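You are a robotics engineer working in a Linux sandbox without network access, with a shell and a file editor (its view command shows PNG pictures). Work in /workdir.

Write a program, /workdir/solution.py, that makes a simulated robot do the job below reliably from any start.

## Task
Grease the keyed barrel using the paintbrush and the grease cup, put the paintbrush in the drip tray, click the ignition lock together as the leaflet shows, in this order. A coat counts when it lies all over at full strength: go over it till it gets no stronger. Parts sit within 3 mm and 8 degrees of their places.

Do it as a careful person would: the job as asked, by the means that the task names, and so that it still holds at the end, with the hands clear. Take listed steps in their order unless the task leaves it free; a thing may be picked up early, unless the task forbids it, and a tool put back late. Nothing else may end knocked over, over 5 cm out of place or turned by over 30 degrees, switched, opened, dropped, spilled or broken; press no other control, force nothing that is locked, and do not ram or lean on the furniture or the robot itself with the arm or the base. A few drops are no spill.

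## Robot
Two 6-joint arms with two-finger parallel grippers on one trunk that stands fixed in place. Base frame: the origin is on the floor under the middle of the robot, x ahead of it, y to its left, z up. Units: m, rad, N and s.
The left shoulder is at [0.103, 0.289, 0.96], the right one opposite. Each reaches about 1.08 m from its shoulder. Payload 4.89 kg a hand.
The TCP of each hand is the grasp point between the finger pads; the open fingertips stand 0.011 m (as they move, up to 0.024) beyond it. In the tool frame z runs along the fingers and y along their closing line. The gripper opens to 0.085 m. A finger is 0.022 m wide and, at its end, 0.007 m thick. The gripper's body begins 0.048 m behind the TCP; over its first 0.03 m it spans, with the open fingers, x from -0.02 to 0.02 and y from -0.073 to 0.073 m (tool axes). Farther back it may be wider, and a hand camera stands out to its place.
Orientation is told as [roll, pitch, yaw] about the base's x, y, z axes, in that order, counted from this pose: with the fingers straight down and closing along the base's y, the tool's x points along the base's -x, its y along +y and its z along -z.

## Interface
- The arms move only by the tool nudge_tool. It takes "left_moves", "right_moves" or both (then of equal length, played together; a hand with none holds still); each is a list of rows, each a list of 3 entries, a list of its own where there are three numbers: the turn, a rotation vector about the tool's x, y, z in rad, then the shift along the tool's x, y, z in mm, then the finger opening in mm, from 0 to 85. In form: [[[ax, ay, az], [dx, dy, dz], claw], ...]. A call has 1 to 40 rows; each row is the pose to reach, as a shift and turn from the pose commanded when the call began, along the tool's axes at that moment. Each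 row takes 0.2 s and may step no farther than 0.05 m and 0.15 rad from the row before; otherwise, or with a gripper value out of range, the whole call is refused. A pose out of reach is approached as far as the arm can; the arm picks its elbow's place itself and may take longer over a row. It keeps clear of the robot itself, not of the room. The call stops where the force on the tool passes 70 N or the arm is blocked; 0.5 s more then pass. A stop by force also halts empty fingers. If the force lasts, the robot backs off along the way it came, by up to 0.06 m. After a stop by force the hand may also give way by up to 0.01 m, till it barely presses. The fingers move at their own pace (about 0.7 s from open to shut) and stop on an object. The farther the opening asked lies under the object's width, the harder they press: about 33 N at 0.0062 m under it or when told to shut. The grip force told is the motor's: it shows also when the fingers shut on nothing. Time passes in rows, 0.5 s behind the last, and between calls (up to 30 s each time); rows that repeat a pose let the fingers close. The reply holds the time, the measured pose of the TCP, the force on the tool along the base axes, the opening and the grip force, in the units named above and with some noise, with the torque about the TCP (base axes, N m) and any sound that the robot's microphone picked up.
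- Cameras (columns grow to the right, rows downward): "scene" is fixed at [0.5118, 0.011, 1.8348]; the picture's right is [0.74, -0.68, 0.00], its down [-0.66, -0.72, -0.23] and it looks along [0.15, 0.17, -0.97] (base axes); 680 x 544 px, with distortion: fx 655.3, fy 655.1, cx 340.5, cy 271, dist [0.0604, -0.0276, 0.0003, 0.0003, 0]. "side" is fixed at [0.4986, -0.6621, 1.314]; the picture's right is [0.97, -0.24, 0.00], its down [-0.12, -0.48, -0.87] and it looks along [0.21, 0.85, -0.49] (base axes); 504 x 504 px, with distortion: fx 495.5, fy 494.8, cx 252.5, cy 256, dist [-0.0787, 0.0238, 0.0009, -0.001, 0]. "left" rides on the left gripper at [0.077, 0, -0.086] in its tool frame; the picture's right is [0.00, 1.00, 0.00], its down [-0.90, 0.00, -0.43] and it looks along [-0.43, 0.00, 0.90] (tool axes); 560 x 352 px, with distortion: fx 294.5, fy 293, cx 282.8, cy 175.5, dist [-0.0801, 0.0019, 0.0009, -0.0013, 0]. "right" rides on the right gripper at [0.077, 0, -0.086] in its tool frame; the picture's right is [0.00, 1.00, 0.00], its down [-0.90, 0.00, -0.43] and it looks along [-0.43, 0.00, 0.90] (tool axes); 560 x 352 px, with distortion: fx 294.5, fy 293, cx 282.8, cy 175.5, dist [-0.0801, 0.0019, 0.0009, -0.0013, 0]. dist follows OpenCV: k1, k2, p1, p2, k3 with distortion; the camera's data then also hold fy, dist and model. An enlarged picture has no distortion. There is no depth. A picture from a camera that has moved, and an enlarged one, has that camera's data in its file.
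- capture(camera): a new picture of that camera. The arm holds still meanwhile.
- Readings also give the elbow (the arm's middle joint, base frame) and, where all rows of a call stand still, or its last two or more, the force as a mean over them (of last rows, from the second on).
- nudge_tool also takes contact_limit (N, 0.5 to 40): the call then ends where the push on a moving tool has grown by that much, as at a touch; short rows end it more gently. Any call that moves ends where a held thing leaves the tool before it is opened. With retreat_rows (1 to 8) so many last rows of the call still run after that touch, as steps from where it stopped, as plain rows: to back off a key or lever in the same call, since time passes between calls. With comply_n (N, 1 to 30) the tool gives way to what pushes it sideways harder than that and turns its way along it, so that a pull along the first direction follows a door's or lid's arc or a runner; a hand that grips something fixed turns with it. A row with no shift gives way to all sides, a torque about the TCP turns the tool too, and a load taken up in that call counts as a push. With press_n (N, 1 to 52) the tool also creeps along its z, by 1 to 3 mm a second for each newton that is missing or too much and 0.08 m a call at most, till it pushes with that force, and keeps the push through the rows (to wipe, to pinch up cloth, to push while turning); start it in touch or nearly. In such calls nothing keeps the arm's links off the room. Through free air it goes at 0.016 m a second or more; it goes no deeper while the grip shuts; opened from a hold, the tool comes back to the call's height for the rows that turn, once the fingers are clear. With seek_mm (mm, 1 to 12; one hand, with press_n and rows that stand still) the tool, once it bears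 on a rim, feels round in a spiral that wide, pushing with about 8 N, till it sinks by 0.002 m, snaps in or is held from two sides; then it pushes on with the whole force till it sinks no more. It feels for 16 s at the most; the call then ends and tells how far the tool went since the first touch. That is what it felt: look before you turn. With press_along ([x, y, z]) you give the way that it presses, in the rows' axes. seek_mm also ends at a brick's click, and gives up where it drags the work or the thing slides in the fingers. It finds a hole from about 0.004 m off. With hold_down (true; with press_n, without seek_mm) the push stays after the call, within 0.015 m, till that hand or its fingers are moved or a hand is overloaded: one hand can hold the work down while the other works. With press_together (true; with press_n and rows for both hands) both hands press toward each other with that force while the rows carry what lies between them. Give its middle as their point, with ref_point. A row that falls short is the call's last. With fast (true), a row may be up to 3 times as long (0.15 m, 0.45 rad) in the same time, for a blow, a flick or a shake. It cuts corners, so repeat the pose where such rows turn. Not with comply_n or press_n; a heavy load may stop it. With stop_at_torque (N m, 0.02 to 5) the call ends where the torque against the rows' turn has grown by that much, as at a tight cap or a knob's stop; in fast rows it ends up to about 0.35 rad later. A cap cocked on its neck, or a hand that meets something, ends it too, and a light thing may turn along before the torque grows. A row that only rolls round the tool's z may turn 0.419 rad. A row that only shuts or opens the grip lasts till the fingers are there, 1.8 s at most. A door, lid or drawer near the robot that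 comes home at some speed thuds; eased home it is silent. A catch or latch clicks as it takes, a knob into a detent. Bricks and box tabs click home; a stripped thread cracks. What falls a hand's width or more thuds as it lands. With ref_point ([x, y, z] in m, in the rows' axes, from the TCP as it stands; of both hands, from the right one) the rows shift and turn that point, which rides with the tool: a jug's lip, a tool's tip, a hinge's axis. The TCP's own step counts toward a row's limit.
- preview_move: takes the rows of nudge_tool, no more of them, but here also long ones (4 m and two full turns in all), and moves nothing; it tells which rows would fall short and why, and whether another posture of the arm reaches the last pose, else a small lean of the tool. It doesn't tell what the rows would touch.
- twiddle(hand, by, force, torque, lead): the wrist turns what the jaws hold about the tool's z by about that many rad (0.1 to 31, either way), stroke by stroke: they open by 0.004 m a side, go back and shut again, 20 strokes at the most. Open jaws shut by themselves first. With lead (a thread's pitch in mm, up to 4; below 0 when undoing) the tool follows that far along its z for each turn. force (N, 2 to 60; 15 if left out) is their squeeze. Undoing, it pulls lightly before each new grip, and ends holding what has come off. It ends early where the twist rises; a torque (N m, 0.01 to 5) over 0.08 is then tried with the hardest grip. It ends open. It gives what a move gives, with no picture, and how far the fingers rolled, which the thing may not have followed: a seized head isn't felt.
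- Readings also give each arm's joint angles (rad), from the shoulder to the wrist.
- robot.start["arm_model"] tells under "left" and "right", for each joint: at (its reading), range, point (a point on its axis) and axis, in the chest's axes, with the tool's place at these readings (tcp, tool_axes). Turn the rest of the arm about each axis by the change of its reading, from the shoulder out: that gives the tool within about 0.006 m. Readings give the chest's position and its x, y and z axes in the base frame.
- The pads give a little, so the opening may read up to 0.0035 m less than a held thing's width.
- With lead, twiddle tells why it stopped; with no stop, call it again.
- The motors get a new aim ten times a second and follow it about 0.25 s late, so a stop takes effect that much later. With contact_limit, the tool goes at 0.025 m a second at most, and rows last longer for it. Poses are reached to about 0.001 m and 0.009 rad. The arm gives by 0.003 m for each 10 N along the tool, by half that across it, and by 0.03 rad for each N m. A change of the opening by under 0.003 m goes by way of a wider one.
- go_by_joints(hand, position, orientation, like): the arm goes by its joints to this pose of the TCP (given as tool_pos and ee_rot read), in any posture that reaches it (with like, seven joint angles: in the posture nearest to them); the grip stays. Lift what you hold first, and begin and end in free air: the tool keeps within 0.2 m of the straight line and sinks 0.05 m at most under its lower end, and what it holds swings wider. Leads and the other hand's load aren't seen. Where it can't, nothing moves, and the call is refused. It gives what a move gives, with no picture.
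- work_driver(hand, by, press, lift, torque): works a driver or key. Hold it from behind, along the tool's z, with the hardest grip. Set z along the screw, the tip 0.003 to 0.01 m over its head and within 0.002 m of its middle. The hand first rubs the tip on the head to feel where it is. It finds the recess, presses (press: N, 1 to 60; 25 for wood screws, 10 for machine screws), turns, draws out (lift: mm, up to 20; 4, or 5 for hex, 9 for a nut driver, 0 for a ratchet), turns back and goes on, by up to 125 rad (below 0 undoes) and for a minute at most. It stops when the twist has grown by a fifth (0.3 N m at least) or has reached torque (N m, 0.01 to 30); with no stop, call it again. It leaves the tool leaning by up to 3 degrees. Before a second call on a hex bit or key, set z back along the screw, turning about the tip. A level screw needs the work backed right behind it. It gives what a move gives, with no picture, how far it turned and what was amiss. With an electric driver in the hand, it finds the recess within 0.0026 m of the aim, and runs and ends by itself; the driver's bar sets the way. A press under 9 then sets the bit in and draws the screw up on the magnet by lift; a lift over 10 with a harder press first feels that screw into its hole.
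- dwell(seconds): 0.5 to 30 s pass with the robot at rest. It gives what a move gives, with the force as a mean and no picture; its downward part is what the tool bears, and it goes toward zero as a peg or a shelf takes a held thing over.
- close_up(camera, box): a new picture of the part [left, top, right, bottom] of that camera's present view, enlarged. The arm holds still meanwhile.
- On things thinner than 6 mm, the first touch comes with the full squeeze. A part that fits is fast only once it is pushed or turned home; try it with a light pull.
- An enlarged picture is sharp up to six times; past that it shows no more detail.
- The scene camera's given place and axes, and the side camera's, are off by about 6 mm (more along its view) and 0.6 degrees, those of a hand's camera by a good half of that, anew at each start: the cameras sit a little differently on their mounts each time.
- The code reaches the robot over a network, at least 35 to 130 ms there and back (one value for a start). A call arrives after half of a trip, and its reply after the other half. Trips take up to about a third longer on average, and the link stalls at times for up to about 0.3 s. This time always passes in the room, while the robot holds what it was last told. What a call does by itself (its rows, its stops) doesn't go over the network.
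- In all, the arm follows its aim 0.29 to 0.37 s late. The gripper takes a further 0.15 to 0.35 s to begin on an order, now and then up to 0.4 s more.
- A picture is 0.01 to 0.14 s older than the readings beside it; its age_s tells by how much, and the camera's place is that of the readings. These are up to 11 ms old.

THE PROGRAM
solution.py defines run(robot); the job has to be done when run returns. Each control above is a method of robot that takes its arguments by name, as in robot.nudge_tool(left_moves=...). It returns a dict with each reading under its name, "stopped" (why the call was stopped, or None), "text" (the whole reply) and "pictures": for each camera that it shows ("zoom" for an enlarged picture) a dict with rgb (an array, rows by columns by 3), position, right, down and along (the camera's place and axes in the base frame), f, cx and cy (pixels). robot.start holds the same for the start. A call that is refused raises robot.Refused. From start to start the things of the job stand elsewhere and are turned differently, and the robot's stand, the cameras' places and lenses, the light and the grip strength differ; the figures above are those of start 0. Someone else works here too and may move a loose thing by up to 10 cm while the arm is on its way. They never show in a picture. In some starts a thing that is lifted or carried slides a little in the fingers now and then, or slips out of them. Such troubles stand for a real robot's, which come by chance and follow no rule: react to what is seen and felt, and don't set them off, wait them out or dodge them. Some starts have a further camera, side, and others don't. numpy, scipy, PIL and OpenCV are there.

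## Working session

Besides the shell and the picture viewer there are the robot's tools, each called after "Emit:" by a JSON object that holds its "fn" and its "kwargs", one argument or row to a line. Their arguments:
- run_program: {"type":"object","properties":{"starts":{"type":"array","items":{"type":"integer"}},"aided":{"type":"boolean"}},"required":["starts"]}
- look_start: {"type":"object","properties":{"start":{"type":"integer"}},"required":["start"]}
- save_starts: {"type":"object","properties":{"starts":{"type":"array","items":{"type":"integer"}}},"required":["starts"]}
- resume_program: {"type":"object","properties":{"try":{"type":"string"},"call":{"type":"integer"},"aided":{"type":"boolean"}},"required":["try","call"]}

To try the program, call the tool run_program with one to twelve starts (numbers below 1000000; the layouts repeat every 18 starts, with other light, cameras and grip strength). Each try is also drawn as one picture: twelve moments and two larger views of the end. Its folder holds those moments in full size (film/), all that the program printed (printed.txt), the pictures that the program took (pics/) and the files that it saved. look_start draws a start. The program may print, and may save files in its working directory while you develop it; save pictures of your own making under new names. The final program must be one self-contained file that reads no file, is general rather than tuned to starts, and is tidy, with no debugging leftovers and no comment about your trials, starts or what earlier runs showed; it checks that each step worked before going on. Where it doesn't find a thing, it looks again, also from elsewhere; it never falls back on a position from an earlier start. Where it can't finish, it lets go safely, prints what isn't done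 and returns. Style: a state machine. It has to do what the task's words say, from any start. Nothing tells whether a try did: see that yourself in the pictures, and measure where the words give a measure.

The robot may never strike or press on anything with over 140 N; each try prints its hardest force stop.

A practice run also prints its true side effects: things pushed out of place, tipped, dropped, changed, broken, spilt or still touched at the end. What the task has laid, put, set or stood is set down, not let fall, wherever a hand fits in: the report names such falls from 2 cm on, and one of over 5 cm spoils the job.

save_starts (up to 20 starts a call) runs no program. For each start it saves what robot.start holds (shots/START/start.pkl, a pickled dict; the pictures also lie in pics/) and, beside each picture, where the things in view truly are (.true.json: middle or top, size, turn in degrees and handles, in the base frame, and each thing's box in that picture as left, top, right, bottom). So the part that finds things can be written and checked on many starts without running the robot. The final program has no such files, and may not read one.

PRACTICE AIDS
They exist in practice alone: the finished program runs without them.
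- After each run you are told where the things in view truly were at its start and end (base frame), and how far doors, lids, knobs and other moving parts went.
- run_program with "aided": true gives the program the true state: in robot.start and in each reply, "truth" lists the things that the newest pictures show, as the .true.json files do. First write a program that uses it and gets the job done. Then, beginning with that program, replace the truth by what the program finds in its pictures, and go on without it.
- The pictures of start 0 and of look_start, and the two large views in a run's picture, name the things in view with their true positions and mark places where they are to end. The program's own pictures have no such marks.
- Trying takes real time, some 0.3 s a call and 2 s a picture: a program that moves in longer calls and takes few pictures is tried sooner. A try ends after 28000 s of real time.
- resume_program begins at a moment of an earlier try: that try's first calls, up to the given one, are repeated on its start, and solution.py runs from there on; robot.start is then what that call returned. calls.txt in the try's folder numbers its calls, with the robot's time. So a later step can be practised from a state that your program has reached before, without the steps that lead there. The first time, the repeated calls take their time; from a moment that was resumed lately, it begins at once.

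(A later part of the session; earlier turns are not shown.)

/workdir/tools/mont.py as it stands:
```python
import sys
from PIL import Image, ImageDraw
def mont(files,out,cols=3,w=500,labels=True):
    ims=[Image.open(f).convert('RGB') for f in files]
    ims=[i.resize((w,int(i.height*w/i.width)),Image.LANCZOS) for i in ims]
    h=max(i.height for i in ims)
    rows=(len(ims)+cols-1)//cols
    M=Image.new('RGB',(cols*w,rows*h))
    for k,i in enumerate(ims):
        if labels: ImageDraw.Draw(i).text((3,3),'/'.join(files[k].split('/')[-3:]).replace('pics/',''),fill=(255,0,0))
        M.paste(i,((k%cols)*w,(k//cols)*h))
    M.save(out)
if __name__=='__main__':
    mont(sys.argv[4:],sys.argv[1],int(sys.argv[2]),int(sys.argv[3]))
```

```bash
cd /workdir; f(){ grep -v -e '^ *[0-9.]* #[0-9]* *~' -e 'feel .* free' data/r25/p$1.txt | cut -c1-165 | sed 's/  */ /g'; }; f 11 | grep -e barrel -e trouble | head -14; echo; f 5 | sed -n '8,$p' | grep -v -e 'let go' -e 'lined up' -e eased | head -44; cd runs; python3 ../tools/mont.py /workdir/tmp/m.png 1 1400 025_start16/v0103*.jpg 025_start16/v0127*.jpg $(ls 025_start11/*rrel.jpg | head -2)
```

```text
 221.3 #75 inspect keyed barrel [106.7 61.5 8.9] t85 y-22 s0.34 | err[26.8 8.7 -4.7] Tt88 Ty161.0
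 233.6 #79 inspect keyed barrel [70. -1.7 22.7] t24 y-90 s0.23 | err[ -0.2 -15.8 33.4] Tt88 Ty161.0
 246.0 #83 inspect keyed barrel [ 72.4 -236.6 12.3] t1 y-0 s0.27 | err[ 3.8 -262.6 25.6] Tt88 Ty161.0
 258.1 #87 inspect keyed barrel [83.7 54.1 4.6] t25 y-1 s0.30 | err[13.7 15.6 15.1] Tt88 Ty161.0
 278.5 #93 inspect keyed barrel [57.7 21.1 46.3] t92 y-80 s0.25 | err[-39.3 -10.5 29.1] Tt88 Ty161.0
 297.9 #99 inspect keyed barrel [116.6 134.8 1.4] t2 y99 s0.00 | err[ 48.5 107.7 14.7] Tt88 Ty161.0
 319.6 #105 inspect keyed barrel [ 42.9 -44.1 6.1] t89 y83 s0.29 | err[ 3.8 -74.2 -9.3] Tt88 Ty161.0
 332.0 #109 inspect keyed barrel [133.7 -87.2 -16.7] t23 y86 s0.27 | err[ 54.6 -116.3 -5.7] Tt88 Ty161.0
 351.5 #115 inspect keyed barrel [150.3 96.9 8.1] t96 y28 s0.00 | err[ 72.6 98.6 -11.2] Tt88 Ty161.0
trouble: the keyed barrel is not to be found
 389.1 #129 inspect keyed barrel [88.3 52.4 1.2] t25 y-29 s0.27 | err[14.5 15.2 11.7] Tt88 Ty161.0
 402.1 #133 inspect keyed barrel [ 74. -236.8 9.6] t2 y0 s0.26 | err[ 4.8 -263.2 22.9] Tt88 Ty161.0
 415.0 #137 inspect keyed barrel [ 99.1 14.9 -12.5] t25 y-64 s0.16 | err[20.6 -4.2 -1.9] Tt88 Ty161.0
 436.3 #143 inspect keyed barrel [83.4 53.7 3.8] t26 y-2 s0.33 | err[13.6 14.9 14.1] Tt88 Ty161.0

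 94.5 #41 inspect switch base [-39. 128. 7.] t0 y148 s0.72 | err[ 0.2 -0. -0.6] Tt0 Ty58.0
 109.3 #45 inspect contact rotor [ 25.8 -70.4 11.7] t90 y-1 s0.71 | err[-0.3 0.5 0.7] Tt90 Ty-1.0
 119.7 #49 inspect detent ring [-170. 101. 0.1] t0 y0 s0.90 | err[-0. -0.1 0.2] Tt0 Ty-12.0
 130.8 #53 inspect ignition housing [-147.4 284.4 -0.9] t0 y95 s0.62 | err[-0.5 0.3 -1. ] Tt0 Ty-175.0
 144.0 #57 inspect face cap [118. 180.8 -0.7] t1 y-76 s0.80 | err[-0.1 -0.3 -0.1] Tt0 Ty9.0
 165.6 #62 inspect keyed barrel [13.7 56.1 4.3] t91 y3 s0.33 | err[ 25.2 17.6 -20.2] Tt96 Ty-9.0
 178.1 #66 inspect keyed barrel [82.1 54. -9.3] t26 y172 s0.28 | err[100.3 54.8 -6.8] Tt96 Ty-9.0
 190.5 #70 inspect keyed barrel [-25.4 12.2 -8.7] t24 y175 s0.34 | err[-8.6 13.2 -5.8] Tt96 Ty-9.0
 208.7 #75 inspect keyed barrel [-38.8 14.2 27.5] t95 y81 s0.51 | err[0.1 0.3 0.8] Tt96 Ty-9.0
 228.9 #81 inspect keyed barrel [ 47.6 -19.3 -3.2] t29 y-99 s0.29 | err[ 46.3 -20. -1.3] Tt96 Ty-9.0
 229 s TAKE_BARREL
 228.9 #81 grip keyed barrel left c5.4 w22.6 a95 z44 lean1 goal [ 24.3 205.1 15.3] t90 y-55
 246.0 #84 refine keyed barrel [-39.4 13.9 27.5] t95 y81 s0.55 d[-0.6 -0.3 -0. ][ 0. -0. 0.1] | err[-0.5 0.1 0.8] Tt96 Ty-9.0
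 251.6 #87 gripped w=23.7 f=42
 265.5 #93 weigh keyed barrel [ 23.5 204.5 22.2] t89 y-55 s0.50 tool d[-0.4 -0.2 1.1][-0.3 -1.1 0.3] | err[ 0.5 0.5 -0.2] Tt90 Ty-66.0
 269.6 #95 feel left touched [ 23.5 204.6 15.3] t90 y-55 F[0.1 0. 0.6] left [ 0.8 0.5 -10. ]
 280.9 #101 inspect keyed barrel [ 21.9 205.5 16. ] t93 y-55 s0.59 | err[ 0.1 0.2 -0.3] Tt94 Ty145.0
trouble: the keyed barrel cannot be taken where it lies
 281 s RECOVER
 290 s SURVEY
 300.3 #111 scores [0.62, 0.71, 0.49, 0.46, 0.39, 0.71, 0.46, 0.49, 0.22]
 300 s TAKE_BARREL
trouble: the keyed barrel cannot be taken where it lies
 300 s RECOVER
 310 s SURVEY
 310.3 #119 scores [0.62, 0.71, 0.49, 0.46, 0.39, 0.71, 0.46, 0.49, 0.22]
 310 s TAKE_BARREL
trouble: the keyed barrel cannot be taken where it lies
 310 s RECOVER
 319 s SURVEY
 319.3 #127 scores [0.63, 0.71, 0.49, 0.46, 0.39, 0.71, 0.46, 0.49, 0.22]
 319 s TAKE_BARREL
trouble: the keyed barrel cannot be taken where it lies
 319 s GIVE_UP
not done: greasing the barrel; the brush in the drip tray; fitting the switch base; fitting the contact rotor; fitting the detent ring; fitting the ignition housing;
cpu 102s calls 129
```

View /workdir/tmp/m.png

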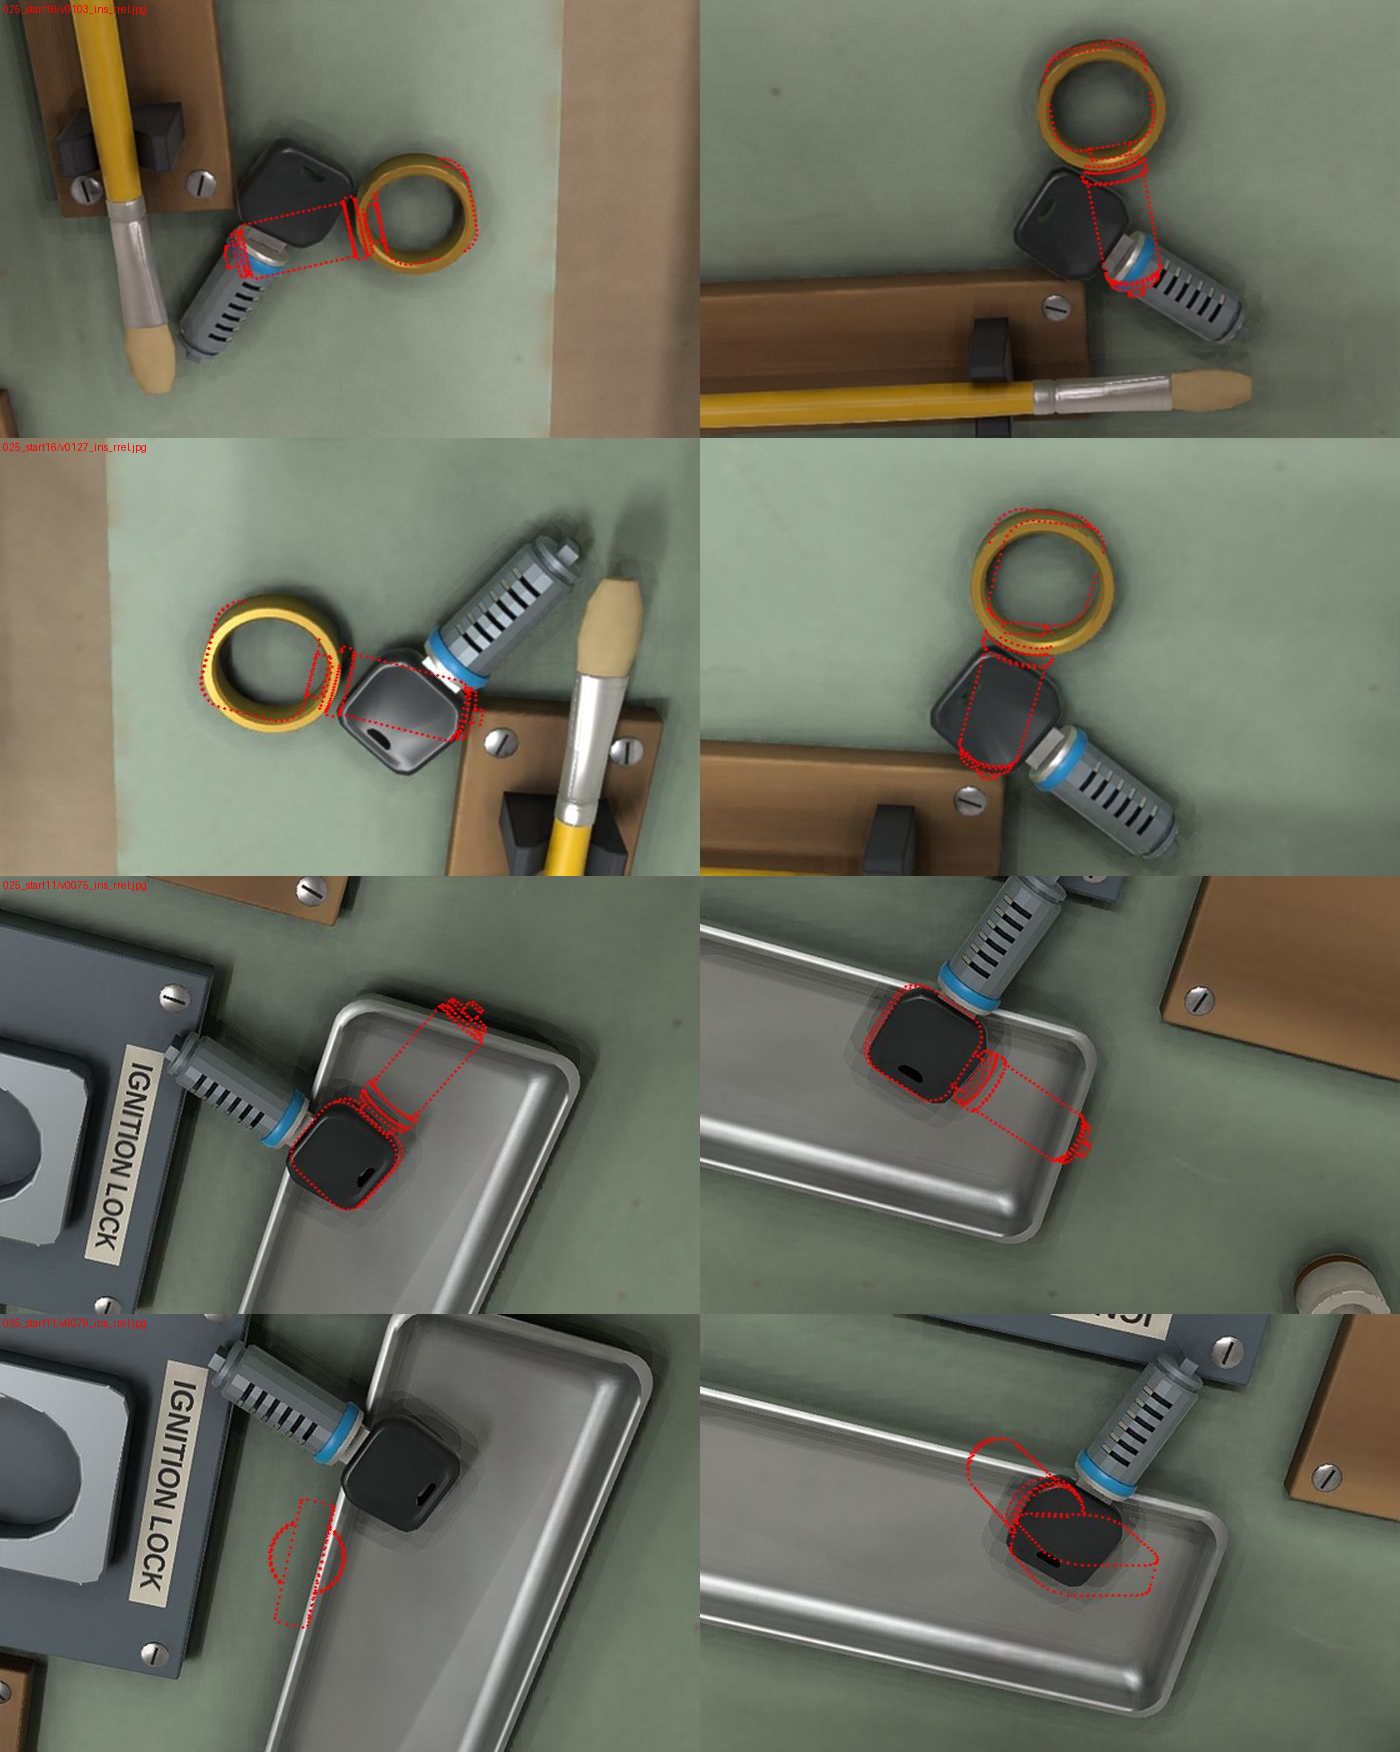

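```bash
cd /workdir; f(){ grep -v -e '^ *[0-9.]* #[0-9]* *~' -e 'feel .* free' data/r25/p$1.txt | cut -c1-165 | sed 's/  */ /g'; }; for s in 0 2 12 14; do echo "== $s"; f $s | grep -A1 -e 'housing' | grep -e housing -e gripped -e trouble; done; f 3 | grep -e rotor -e cap -e trouble -e MOVED| head -24; ls runs/025_start2/*sing* runs/025_start3/*otor*
```

```text
== 0
 144.9 #55 inspect ignition housing [ -3.7 144.1 8.4] t0 y62 s0.70 | err[-0. 0.1 0.1] Tt0 Ty152.0
 386.2 #165 grip ignition housing left c0.1 w24.4 a0 z20 lean0 goal [ 0. 0. 29.] t0 y0
 394.9 #167 refine ignition housing [ -4.2 143.8 8.5] t0 y62 s0.71 d[-0.5 -0.3 0.1][ 0. 0.1 -0.1] | err[-0.4 -0.3 0.2] Tt0 Ty152.0
 402.6 #172 gripped w=24.1 f=33
trouble: the ignition housing slipped out of the left hand
 428.7 #187 inspect ignition housing [2.3 2.3 1. ] t2 y61 s0.45 | err[ 3.2 -81.6 -7.3] Tt0 Ty147.0
 444.6 #191 inspect ignition housing [-2.5 83.9 8.7] t0 y57 s0.70 | err[-0.8 -0.1 0.3] Tt0 Ty147.0
 444.6 #191 grip ignition housing left c0.1 w24.4 a0 z20 lean0 goal [ 0. 0. 29.] t0 y0
 451.2 #193 refine ignition housing [-2.5 83.5 8.7] t0 y57 s0.70 d[-0.1 -0.4 0. ][ 0.1 0.1 -0.1] | err[-0.8 -0.5 0.4] Tt0 Ty147.0
 457.2 #196 gripped w=24.2 f=33
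 469.1 #202 weigh ignition housing [-0.4 -0.3 51.5] t1 y0 s0.56 tool d[ 0.2 0.2 -0.5][-0.3 1.1 0.3] | err[-0.3 0.4 1.1] Tt0 Ty90.0
 477.0 #208 refine ignition housing [ 0.9 0.6 29.8] t0 y2 s0.59 d[ 0.5 -0.1 0.8][ 0.2 -0.4 0.1] | err[-0.5 0.5 0.5] Tt0 Ty92.0
 524.5 #229 refine ignition housing [ 0.8 -0.2 29.5] t0 y2 s0.48 d[-0.1 -0.8 -0.3][-0.2 0.1 0.2] | err[-0.5 -0.2 0.2] Tt0 Ty92.0
 580.1 #261 refine ignition housing [-0. 0.2 29.6] t0 y3 s0.51 d[-0.8 0.5 0.1][-0.1 0.1 1.5] | err[-0.3 0.3 0.3] Tt0 Ty94.0
== 2
 135.8 #53 inspect ignition housing [ 6.5 192. 8.1] t0 y80 s0.56 | err[ 0.4 -0.3 -0.1] Tt0 Ty179.0
 148.1 #57 inspect ignition housing [ 80.7 -174.9 44.2] t88 y114 s0.25 | err[ 95.1 -363.3 15.8] Tt0 Ty179.0
 161.2 #61 inspect ignition housing [ 97.6 101.9 20.1] t87 y-1 s0.26 | err[ 91.2 -111.2 -7.9] Tt0 Ty179.0
 370.8 #153 grip ignition housing left c0.3 w24.4 a7 z23 lean7 goal [-0. 0. 29.] t0 y180
 381.1 #155 refine ignition housing [ 6.7 191.9 8.1] t0 y80 s0.56 d[ 0.2 -0.1 0.1][0.1 0.1 0.5] | err[ 0.6 -0.4 -0.1] Tt0 Ty179.0
 389.0 #160 gripped w=23.5 f=41
 402.6 #166 weigh ignition housing [-1.6 -0.4 51.4] t1 y179 s0.46 tool d[0.2 0.4 0.1][-0.5 0.6 1.1] | err[0.4 0.5 0.2] Tt0 Ty-82.0
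 411.0 #172 refine ignition housing [ 0.1 -0.5 29. ] t1 y180 s0.50 d[ 0.3 -0.1 -0. ][-0.8 0.2 0.2] | err[ 0. -0.4 -0.2] Tt0 Ty-81.0
 462.7 #192 refine ignition housing [-0.1 -0.5 29. ] t1 y180 s0.39 d[-0.2 -0. 0.1][ 0.3 -0. -0.1] | err[-0.1 -0.5 -0.2] Tt0 Ty-81.0
 519.4 #225 refine ignition housing [ 0.3 -0.4 28.9] t1 y179 s0.38 d[ 0.4 0. -0.1][ 0. 0. -0.4] | err[ 0.3 0.5 -0.3] Tt0 Ty-81.0
== 12
 141.1 #54 inspect ignition housing [117.8 124.9 -0.9] t0 y15 s0.62 | err[-0.3 -0.3 -1.2] Tt0 Ty105.0
 337.5 #149 grip ignition housing left c0.0 w24.4 a0 z20 lean0 goal [ 0. -0. 29.] t0 y-0
 346.6 #151 refine ignition housing [117.5 124.9 -0.8] t0 y15 s0.65 d[-0.3 -0.1 0.1][ 0. 0.1 -0.2] | err[-0.6 -0.4 -1.1] Tt0 Ty105.0
 352.2 #154 gripped w=23.6 f=45
 362.9 #160 weigh ignition housing [-0.2 -0.1 52.1] t1 y0 s0.57 tool d[ 0.3 0.1 -1.5][ 0.2 0.7 -0.3] | err[-0.1 0.7 0.7] Tt0 Ty90.0
 373.3 #168 refine ignition housing [-0.1 0. 29.3] t0 y1 s0.62 d[0.1 0.3 0.3][-0.1 0. 0.5] | err[-0.2 -0.2 -0.1] Tt0 Ty91.0
 418.5 #189 refine ignition housing [-0.2 0.1 29.5] t0 y1 s0.58 d[-0.2 0.1 0.3][-0.1 0.2 -0.2] | err[-0.2 -0. 0.2] Tt0 Ty91.0
 501.5 #239 refine ignition housing [-0.5 0.1 29.7] t0 y-1 s0.53 d[-0.3 0. 0.1][ 0. -0.1 -1.3] | err[-0.5 -0. 0.3] Tt0 Ty90.0
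== 14
 137.6 #53 inspect ignition housing [ 8.3 150.9 8.1] t0 y3 s0.56 | err[ 0.2 -0. -0.5] Tt0 Ty-78.0
 482.5 #207 grip ignition housing left c0.2 w24.4 a0 z20 lean0 goal [-0. 0. 29.] t0 y-0
 491.2 #209 refine ignition housing [ 8.1 150.8 8.1] t0 y2 s0.54 d[-0.3 -0.1 0.1][ 0.1 0. -0.1] | err[-0. -0.2 -0.5] Tt0 Ty-78.0
 498.7 #214 gripped w=23.6 f=42
 509.6 #220 weigh ignition housing [ 0.5 -0.3 51. ] t0 y1 s0.53 tool d[-0.5 -0.1 -0.8][-0.2 0.1 -1.1] | err[ 0.3 -0.2 0.4] Tt1 Ty-81.0
 519.3 #228 refine ignition housing [-0.1 0.4 29.6] t0 y-1 s0.50 d[-0.2 0.2 0.6][-0.1 -0.3 -1.4] | err[-0.4 -0.5 -0. ] Tt0 Ty-82.0
 561.8 #248 refine ignition housing [ 0.1 0.3 29.6] t1 y-1 s0.39 d[ 0.2 -0.1 0. ][-0.2 -0.1 0.2] | err[-0.2 -0.5 0. ] Tt0 Ty-82.0
 618.2 #280 refine ignition housing [-0.5 0.8 29.6] t1 y-1 s0.37 d[-0.7 0.5 -0. ][ 0.1 -0. -0.4] | err[-0.8 -0. 0. ] Tt0 Ty-81.0
 120.2 #47 inspect contact rotor [ 17.2 -131.2 12.3] t89 y-8 s0.00 | err[-0. -0.4 2.3] Tt90 Ty-8.0
 135.7 #52 inspect contact rotor [ 28.3 -18.8 16.4] t99 y-124 s0.37 | err[ 4.9 125.9 4.9] Tt90 Ty-8.0
 145.3 #56 inspect contact rotor [23.5 14.3 15.8] t85 y92 s0.30 | err[ 16.4 154.4 6.5] Tt90 Ty-8.0
 155.0 #60 inspect contact rotor [-55.6 19.7 -2.9] t17 y-148 s0.57 | err[-72.8 161.8 -4.5] Tt90 Ty-8.0
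 190.1 #72 inspect face cap [-53.2 23.2 6.1] t24 y-140 s0.00 | err[ 0.5 -0.1 0.9] Tt26 Ty-177.0
 205.5 #77 inspect face cap [ 12.4 -151.4 20. ] t89 y154 s0.00 | err[ 70.8 -169.7 9.9] Tt26 Ty-177.0
 216.0 #81 inspect face cap [85.9 38.6 15.6] t95 y-90 s0.46 | err[136.4 15.3 4.9] Tt26 Ty-177.0
 225.6 #85 inspect face cap [ 84.3 -220.4 21.4] t95 y-90 s0.45 | err[ 134.8 -243.6 10.8] Tt26 Ty-177.0
 237.0 #89 inspect face cap [92.3 68. 33.1] t91 y1 s0.00 | err[148.4 39.3 22.8] Tt26 Ty-177.0
 246.9 #93 inspect face cap [24. 6.5 30.6] t84 y90 s0.48 | err[ 85.4 -16.7 21. ] Tt26 Ty-177.0
 333.0 #129 inspect contact rotor [-55.5 19.6 -2.9] t18 y-148 s0.55 | err[-72.8 161.9 -4.6] Tt90 Ty-8.0
 350.3 #134 inspect contact rotor [ 17.4 -131.1 12.1] t89 y-8 s0.00 | err[ 0.1 -0.3 2.1] Tt90 Ty-8.0
 365.7 #139 inspect contact rotor [ 8.4 -3.9 28.6] t103 y60 s0.35 | err[ -0. 131.4 16.4] Tt90 Ty-8.0
 365.7 #139 grip contact rotor left c5.0 w22 a0 z13 lean18 goal [ 0. 0. 24.] t0 y-180
 379.7 #141 refine contact rotor [-51.7 15.6 -2.9] t18 y-147 s0.42 d[ 3.7 -4. 0. ][-0. -0. 0.1] | err[-69.1 157.8 -4.6] Tt90 Ty-8.0
trouble: the left hand did not get hold of the contact rotor
 406.5 #158 inspect contact rotor [-53.7 17.7 -3.8] t22 y-147 s0.55 | err[-71.7 160.1 -5.6] Tt90 Ty-8.0
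 423.6 #163 inspect contact rotor [ 17. -131.2 12.6] t89 y-8 s0.00 | err[-0.2 -0.4 2.5] Tt90 Ty-8.0
 439.3 #168 inspect contact rotor [ 6.8 -4.2 27.3] t91 y62 s0.00 | err[ -1.2 131.3 16.9] Tt90 Ty-8.0
 439.3 #168 grip contact rotor right c5.6 w22 a15 z13 lean16 goal [-50.2 114.9 8. ] t0 y135
 480.3 #171 refine contact rotor [-54.5 17.4 -3.8] t22 y-146 s0.46 d[-0.8 -0.3 -0. ][ 0. -0. 0.2] | err[-72.5 159.8 -5.6] Tt90 Ty-8.0
trouble: the right hand did not get hold of the contact rotor
 510.0 #189 inspect contact rotor [-55.6 18.2 -2.8] t21 y-146 s0.56 | err[-73.6 160.5 -4.5] Tt90 Ty-8.0
 527.5 #194 inspect contact rotor [ 17.1 -131.1 12.2] t90 y-7 s0.00 | err[-0. -0.3 2. ] Tt90 Ty-8.0
runs/025_start2/v0053_ins_sing.jpg
runs/025_start2/v0057_ins_sing.jpg
runs/025_start2/v0061_ins_sing.jpg
runs/025_start2/v0155_ref_sing.jpg
runs/025_start2/v0166_wei_sing.jpg
runs/025_start2/v0172_ref_sing.jpg
runs/025_start2/v0192_ref_sing.jpg
runs/025_start2/v0225_ref_sing.jpg
runs/025_start3/v0047_ins_otor.jpg
runs/025_start3/v0052_ins_otor.jpg
runs/025_start3/v0056_ins_otor.jpg
runs/025_start3/v0060_ins_otor.jpg
runs/025_start3/v0129_ins_otor.jpg
runs/025_start3/v0134_ins_otor.jpg
runs/025_start3/v0139_ins_otor.jpg
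runs/025_start3/v0141_ref_otor.jpg
runs/025_start3/v0158_ins_otor.jpg
runs/025_start3/v0163_ins_otor.jpg
runs/025_start3/v0168_ins_otor.jpg
runs/025_start3/v0171_ref_otor.jpg
runs/025_start3/v0189_ins_otor.jpg
runs/025_start3/v0194_ins_otor.jpg
runs/025_start3/v0199_ins_otor.jpg
runs/025_start3/v0203_ins_otor.jpg
runs/025_start3/v0205_ref_otor.jpg
runs/025_start3/v0226_ins_otor.jpg
runs/025_start3/v0231_ins_otor.jpg
runs/025_start3/v0236_ins_otor.jpg
runs/025_start3/v0240_ins_otor.jpg
runs/025_start3/v0242_ref_otor.jpg
```

```bash
cd /workdir/runs; python3 ../tools/mont.py /workdir/tmp/m.png 1 1400 025_start2/v0053*.jpg 025_start2/v0166*.jpg 025_start12/v0054*.jpg 025_start3/v0047*.jpg
```

```text
(no output)
```

View /workdir/tmp/m.png

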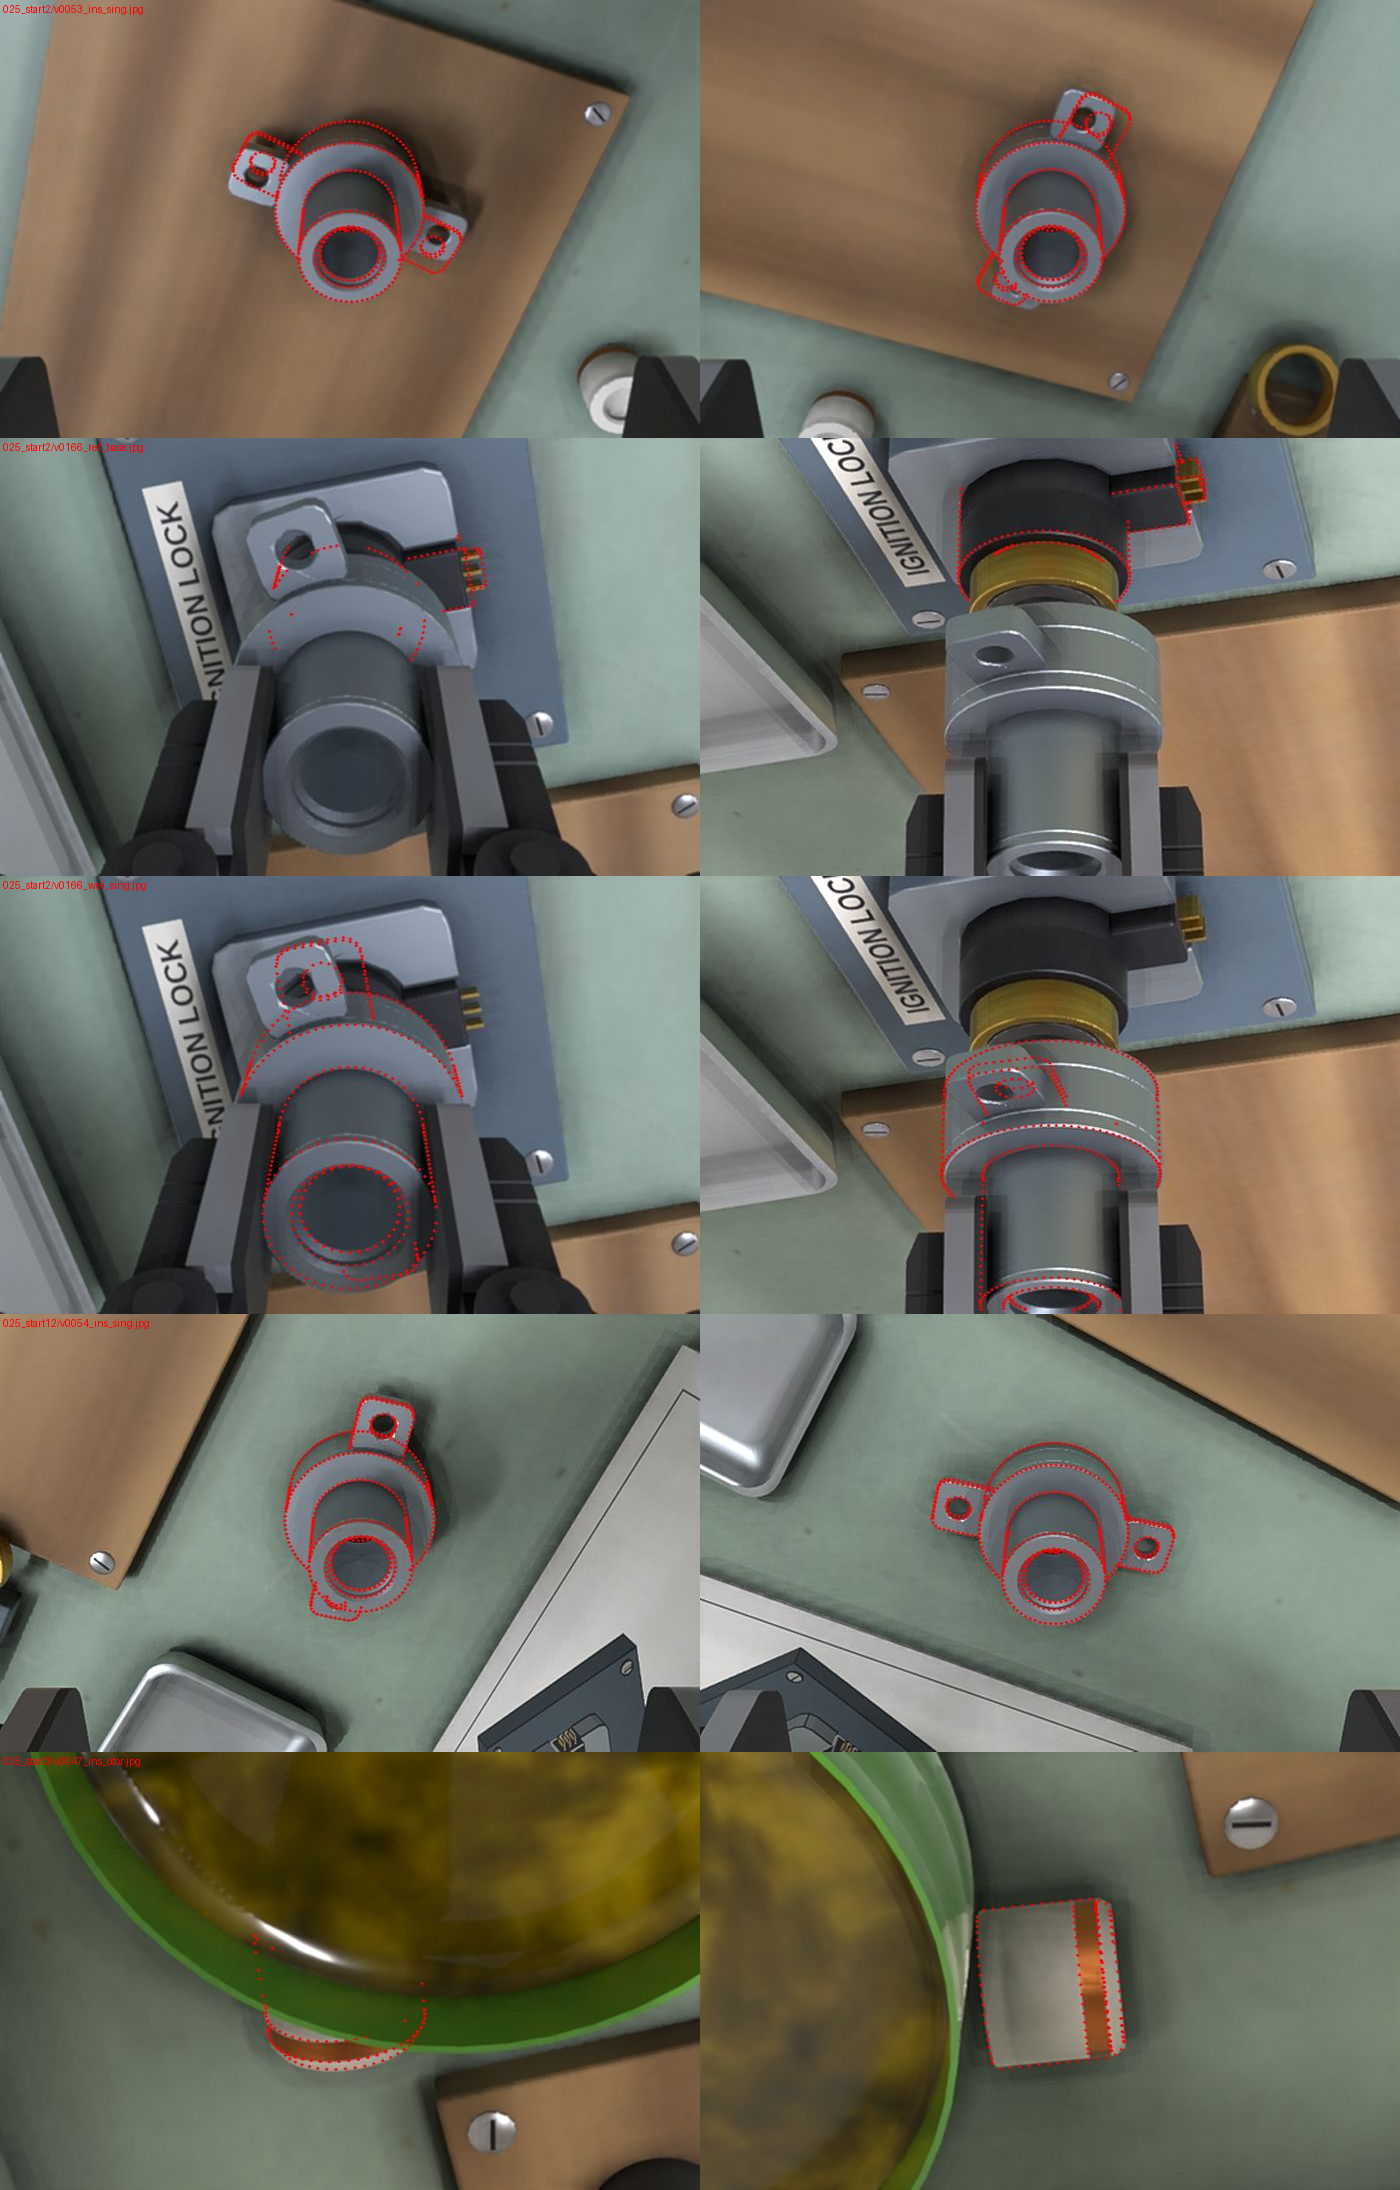

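```bash
cd /workdir; f(){ grep -v -e '^ *[0-9.]* #[0-9]* *~' data/r25/p$1.txt | cut -c1-165 | sed 's/  */ /g'; }; f 12 | grep -B6 -A6 'did not get hold'; echo; f 6 | sed -n '8,32p'; echo; cat tools/ds.py tools/lib.py | head -60; cat tmp/t16.py
```

```text
 435 s SURVEY
 446.0 #209 scores [0.65, 0.73, 0.58, 0.37]
 446 s FIT_PART
 446.0 #209 grip keyed barrel left c0.1 w6.4 a0 z41 lean1 goal [ 0. -0. 39.] t0 y-0
 453.7 #211 refine keyed barrel [-166.7 93.3 0.4] t1 y30 s0.64 d[-0.5 -0.4 0. ][0. 0.1 0.5] | err[ 0.1 -0.5 -0.3] Tt0 Ty120.0
 460.4 #215 let go left
trouble: the left hand did not get hold of the keyed barrel
 460 s RECOVER
 461.8 #216 eased [-417.7 -693.6 281.5] F[0.4 0.6 0.8]
 463.1 #217 eased [-164.7 93.2 107.4] F[0.1 0.3 0. ]
 463 s SURVEY
 479.0 #228 inspect keyed barrel [-166.1 93.6 -0.3] t1 y30 s0.65 | err[ 0.6 -0.3 -1.1] Tt0 Ty120.0
 479.0 #228 scores [0.65, 0.73, 0.58]

 102.2 #42 inspect switch base [-169.9 64.4 -1.6] t0 y1 s0.68 | err[ 0.4 0.2 -1.1] Tt0 Ty-88.0
 118.0 #46 inspect contact rotor [ 22.7 -79.4 11.7] t90 y87 s0.74 | err[-0.6 0.1 1. ] Tt89 Ty87.0
 133.8 #51 inspect detent ring [-84.8 19. -0.8] t0 y-0 s0.90 | err[-0. -0. -0.6] Tt0 Ty177.0
 145.6 #55 inspect ignition housing [ 15.8 141.2 6.8] t0 y115 s0.70 | err[ 0.5 0.1 -1.2] Tt0 Ty25.0
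 158.3 #59 inspect face cap [-140.2 151.9 -1.3] t2 y-76 s0.77 | err[ 0.4 -0.1 -0.6] Tt0 Ty25.0
 174.9 #63 inspect keyed barrel [-195.5 -56.4 1.9] t1 y133 s0.62 | err[0.1 0.3 1.6] Tt0 Ty-138.0
 175 s FIT_PART
 174.9 #63 grip switch base left c0.8 w32.4 a0 z13 lean0 goal [ 0. 0. 10.] t0 y0
 193.7 #66 refine switch base [-170. 64.4 -1.4] t1 y2 s0.70 d[-0.2 0. 0.1][-0.1 -0.2 1.1] | err[ 0.2 0.1 -1. ] Tt0 Ty-88.0
 199.2 #69 gripped w=31.3 f=43
 205.3 #72 feel left free [ 0.2 -0.1 26.9] t0 y0 F[-1.1 0.3 -0.6] left [-0.2 0.1 -0.9]
 210.9 #75 weigh switch base [-0.3 0. 28.3] t1 y-0 s0.55 tool d[ 0.5 -0.2 -1.8][0.1 0.7 0.5] | err[0.2 0. 0.9] Tt0 Ty-90.0
 213.1 #76 lined up [ 0.1 0.3 22.6] t0 y0 goal [ 0.3 0. 10.4] t0 y0
 215.6 #77 feel left touched [ 0.4 -0.1 10.4] t0 y0 F[ 0. -0.1 1. ] left [ 0. 0. -3.]
 218.2 #79 let go left
 218.2 #81 refine switch base [-0. 0.8 10.3] t0 y1 s0.64 d[-0.3 0.8 -0.1][ 0.1 -0. 0.8] | err[-0.7 -0.4 0.8] Tt0 Ty-90.0
 218 s SURVEY
 229.7 #89 scores [0.63, 0.73, 0.59, 0.39, 0.7, 0.5, 0.62, 0.34]
 230 s FIT_PART
 229.7 #89 grip contact rotor right c4.5 w22 a85 z15 lean16 goal [-110.8 249.6 3.5] t22 y76
 241.7 #91 refine contact rotor [ 22.8 -80.1 11.7] t90 y87 s0.69 d[ 0.1 -0.6 0. ][0. 0. 0.1] | err[-0.5 -0.5 1. ] Tt89 Ty87.0
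 249.3 #96 gripped w=21.2 f=43
 256.1 #99 feel right free [-109.6 249.5 10.9] t22 y76 F[-0.7 0.2 -0.2] left [-1.1 0.1 0.7]
 261.5 #102 weigh contact rotor [-111.2 249.2 11.4] t22 y76 s0.55 tool d[-0.1 -0.4 -0.7][ 0. 0. -0.8] | err[-2.1 -0.7 1. ] Tt21 Ty44.0
 263.8 #104 lined up [-111. 249.7 11.3] t22 y76 goal [-110.8 249.6 3.5] t22 y76

import pickle,cv2,numpy as np
def load(i):
    d=pickle.load(open(f'/workdir/data/d{i}.pkl','rb'))
    for v in d['views']: v['pic']['rgb']=cv2.imdecode(v['pic']['rgb'],1)
    return d
def sheet(path,ims,cols,w=None):
    w=w or ims[0].shape[1]; h=int(w*ims[0].shape[0]/ims[0].shape[1])
    ims=[cv2.resize(np.ascontiguousarray(i),(w,h),interpolation=cv2.INTER_AREA if i.shape[1]>w else cv2.INTER_CUBIC) for i in ims]
    while len(ims)%cols: ims.append(np.zeros_like(ims[0]))
    cv2.imwrite(path,np.vstack([np.hstack(ims[i:i+cols]) for i in range(0,len(ims),cols)])[...,::-1])
import glob,sys,time
for _f in sorted(glob.glob('/workdir/src/*.py')): exec(compile(open(_f).read(),_f,'exec'))
from ds import *
np.set_printoptions(precision=2,suppress=True,linewidth=170)
def overlay(view,shape,pose,im=None,col=(255,0,0),scale=2,screens=()):
    if im is None: im=cv2.resize(view.rgb.astype(np.uint8),None,fx=scale,fy=scale,interpolation=cv2.INTER_CUBIC)
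    p,a=view.edges(shape,pose,screens)
    for u in (view.project(p)+.5)*scale-.5: cv2.circle(im,(int(u[0]*8),int(u[1]*8)),8,col,-1,cv2.LINE_AA,3)
    return im
def told_mount(d,s):
    st=d['start']; R=Rotation.from_euler('xyz',st[s+'_ee_rot']).as_matrix()@FINGERS_DOWN
    return inverse(frame(1000*np.array(st[s+'_tool_pos']),R))@camera_pose(st['pictures'][s])
def truth0(d): return {t['name']:t for t in d['start']['truth']}
def calib(d,s):
    vs=[v for v in d['views'] if v['cam']==s and v['tag']=='nest']; m0=told_mount(d,s)
    views=[View(v['pic'],v['tool']@m0,215) for v in vs]
    b=1000*np.array(vs[0]['truth']['paintbrush']['centre'])
    g=frame(b+[124,78,-25])
    m,n,q=calibrate(views,m0,g)
    for v in views: v.pose=v.pose@inverse(m0)@m
    return m,n,q,views,m0,b
def groups(shape):
    out=[]
    for kind,ps in (('S',shape.solids),('H',shape.hollows),('M',shape.marks)):
        for k,p in enumerate(ps):
            if isinstance(p,Round):
                for z in sorted({p.low,p.high}): out.append(('c',f'{kind}{k} r{p.radius_at(z):.1f} z{z} at{p.at}',p,z))
                if kind=='S': out.append(('f',f'{kind}{k} flank r{p.radius}',p,None))
            else:
                cs=np.unique(np.array(list(itertools.product(*p.limits.T)),float),axis=0)
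                for a,b in itertools.combinations(cs,2):
                    if np.count_nonzero(a-b)==1:
                        ax=int(np.nonzero(a-b)[0][0]); out.append(('l',f'{kind}{k} '+' '.join(f"{'xyz'[j]}={a[j]}" for j in range(3) if j!=ax),a,ax))
    return out
def dims(shape,items,reach=1.0):
    """items: (view,pose). regress the displacement of every edge"""
    P,A,O,W=[],[],[],[]
    for v,pose in items:
        p,a,o,w=v.match(shape,pose,reach); P.append(carry(inverse(pose),p)); A.append(a@pose[:3,:3]); O.append(o); W.append(w)
    P,A,O,W=map(np.concatenate,(P,A,O,W))
    for kind,name,p,e in groups(shape):
        if kind in 'cf':
            rad=P[:,:2]-p.at; r=np.linalg.norm(rad,axis=1); ar=np.sum(A[:,:2]*rad,1)/np.maximum(r,1e-6)
            if kind=='c': m=(abs(r-p.radius_at(e))<.01)&(abs(P[:,2]-e)<.01); J=np.c_[ar,A[:,2]]; lab='dr dz'
            else: m=(abs(r-p.radius_at(P[:,2]))<.01)&(P[:,2]>p.low+.05)&(P[:,2]<p.high-.05); J=ar[:,None]; lab='dr'
        else:
            o=[j for j in range(3) if j!=e]; m=np.all(abs(P[:,o]-p[o])<.01,axis=1); J=A[:,o]; lab=' '.join('d'+'xyz'[j] for j in o)
        if m.sum()<30: continue
        x=solve(J[m],O[m],W[m],.3,np.eye(J.shape[1])*.5,np.zeros(J.shape[1])); res=O[m]-J[m]@x
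        print(f'{name:36s} n={m.sum():6d} w={W[m].mean():.2f} {lab}={x} inl={np.sum(W[m]*(abs(res)<.25))/W[m].sum():.2f}')
import sys; sys.path.insert(0,'/workdir/tools')
from lib import *
class Rb:
    def __init__(s,st): s.start=st
def desc(p,th):
    if p is None: return 'NONE'
    h=inverse(th.pose)@p.grasp; tips=carry(h,[0,0,tip_length(p.width)]); H=p.goal@h
    return f"{p.arm.side[0]} c{p.cost:.1f} w{p.width:.0f} a{angle_between(h[:3,2],-UP)/DEG:.0f} z{tips[2]:.0f} s{angle_between(p.grasp[:3,2],-UP)/DEG:.0f} g{tilt_of(p.goal)/DEG:.0f}"
def solve_(th,planner):
    global line
    line+=f' | {th.name[-4:]} '
    for k in range(4):
        p=planner(th); line+=desc(p,th) if p else ''
        if p: return p
        o=P.in_the_way(th,planner) or th
        p=P.to_spot(o); line+=f'[stage {o.name[-4:]} '+desc(p,o)+'] '
        if p is None: return
        o.pose=p.goal
        if tilt_of(p.goal)<.6: o.pose=b.rested(o,frame(p.goal[:3,3],swing(p.goal[:3,2],UP)@p.goal[:3,:3]),UP)
for i in map(int,sys.argv[1:]):
    d=pickle.load(open(f'data/d{i}.pkl','rb')); rig=Rig(Rb(d['start'])); b=Bench(); b.nest=frame(true_nest(d)); P=Planner(rig,b)
    for th,p in zip(b.things,pickle.load(open(f'data/scan{i}.pkl','rb'))): th.pose=p
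    for th,p in zip(b.parts,pickle.load(open(f'data/close{i}.pkl','rb'))): th.pose=shifted(p,UP*.4)
    b.brush.pose=b.nest@BRUSH_ON_REST; t0=time.time(); line=f'{i:2d} '
    p=solve_(b.barrel,P.to_hold); b.barrel.pose=None
    q=solve_(b.brush,P.to_paint)
    if q: line+=f' lift{q.goal[2,3]-b.tray.pose[2,3]-8.4:.0f} tip{-q.goal[1,2]:.0f}'; b.brush.pose=b.rested(b.brush,q.goal,UP)
    b.barrel.pose=p.goal; line+=f' spot{(p.goal[:3,3]-b.nest[:3,3]).round()}'
    for th in b.parts:
        p=solve_(th,P.to_seat)
        if p is None: break
        th.pose=p.goal; b.fitted.append(th)
    print(line,f'{time.time()-t0:.0f}s',flush=True)
```

```bash
cd /workdir; sed -n 210,217p runs/025_start12/calls.txt; grep -n -e '#21[2-5]' data/r25/p12.txt | cut -c1-250; grep -v -e '^ *[0-9.]* #[0-9]* *~' data/r25/p6.txt | cut -c1-165 | sed 's/  */ /g' | sed -n '33,44p'; cat tmp/t17.py | head -40; grep -h gripped data/r25/p*.txt | awk '{print $4}' | sort | uniq -c | tr '\n' ' '
```

```text
210 453.7 s nudge_tool
211 453.8 s close_up
212 455.0 s nudge_tool
213 457.9 s nudge_tool
214 458.9 s nudge_tool
215 460.4 s nudge_tool
216 461.8 s nudge_tool
217 463.1 s nudge_tool
91: 460.4 #215     let go left
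 266.4 #105 feel right touched [-111. 249.7 4. ] t22 y76 F[0.5 0.6 1.6] left [ 0.2 -0.1 -10.4]
 269.5 #107 let go right
Traceback (most recent call last):
 File "solution.py", line 1979, in run
 job.run()
 ~~~~~~~^^
 File "solution.py", line 1792, in run
 state = getattr(self, state.name.lower())()
 File "solution.py", line 1857, in fit_part
 plan = self.hands.take(part, self.planner.to_seat)
 File "solution.py", line 1570, in take
 plan = self.free(thing, planner)
import sys; sys.path.insert(0,'/workdir/tools')
from lib import *
M=pickle.load(open('data/mosaics.pkl','rb'))
ims=[]
for i in map(int,sys.argv[1:]):
    im=np.clip(M[i][0]['rgb'],0,255).astype(np.uint8).copy(); cv2.putText(im,str(i),(10,50),0,1.6,(255,0,0),3); ims.append(im)
sheet('tmp/m.png',ims,3,520)
for i in range(18):
    d=pickle.load(open(f'data/d{i}.pkl','rb')); n=true_nest(d); b=Bench()
    print(i,n[:2].round(),' | '.join(f"{t.name[-4:]} {(p[:3,3]-n).round().astype(int)} t{tilt_of(p)/DEG:.0f}"+(f"h{bearing(p[:3,2])/DEG:.0f}" if tilt_of(p)>.1 else '') for t,p in zip(b.parts,pickle.load(open(f'data/close{i}.pkl','rb')))))
      1 w=21.1       1 w=21.2       2 w=21.3       1 w=21.4       1 w=21.5       1 w=21.6       1 w=23.5       3 w=23.6       1 w=23.7       1 w=24.1       1 w=24.2       1 w=27.1       2 w=27.4       3 w=27.6       1 w=28.8       1 w=29.4       1 w=29.5       1 w=29.8       1 w=30.9       2 w=31.0       1 w=31.1       1 w=31.2       1 w=31.3       1 w=31.4       1 w=31.5       1 w=31.7       1 w=32.0       1 w=5.3       1 w=6.2       5 w=6.3       1 w=6.5       1 w=6.6       1 w=6.7       1 w=7.6       1 w=7.9 
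```

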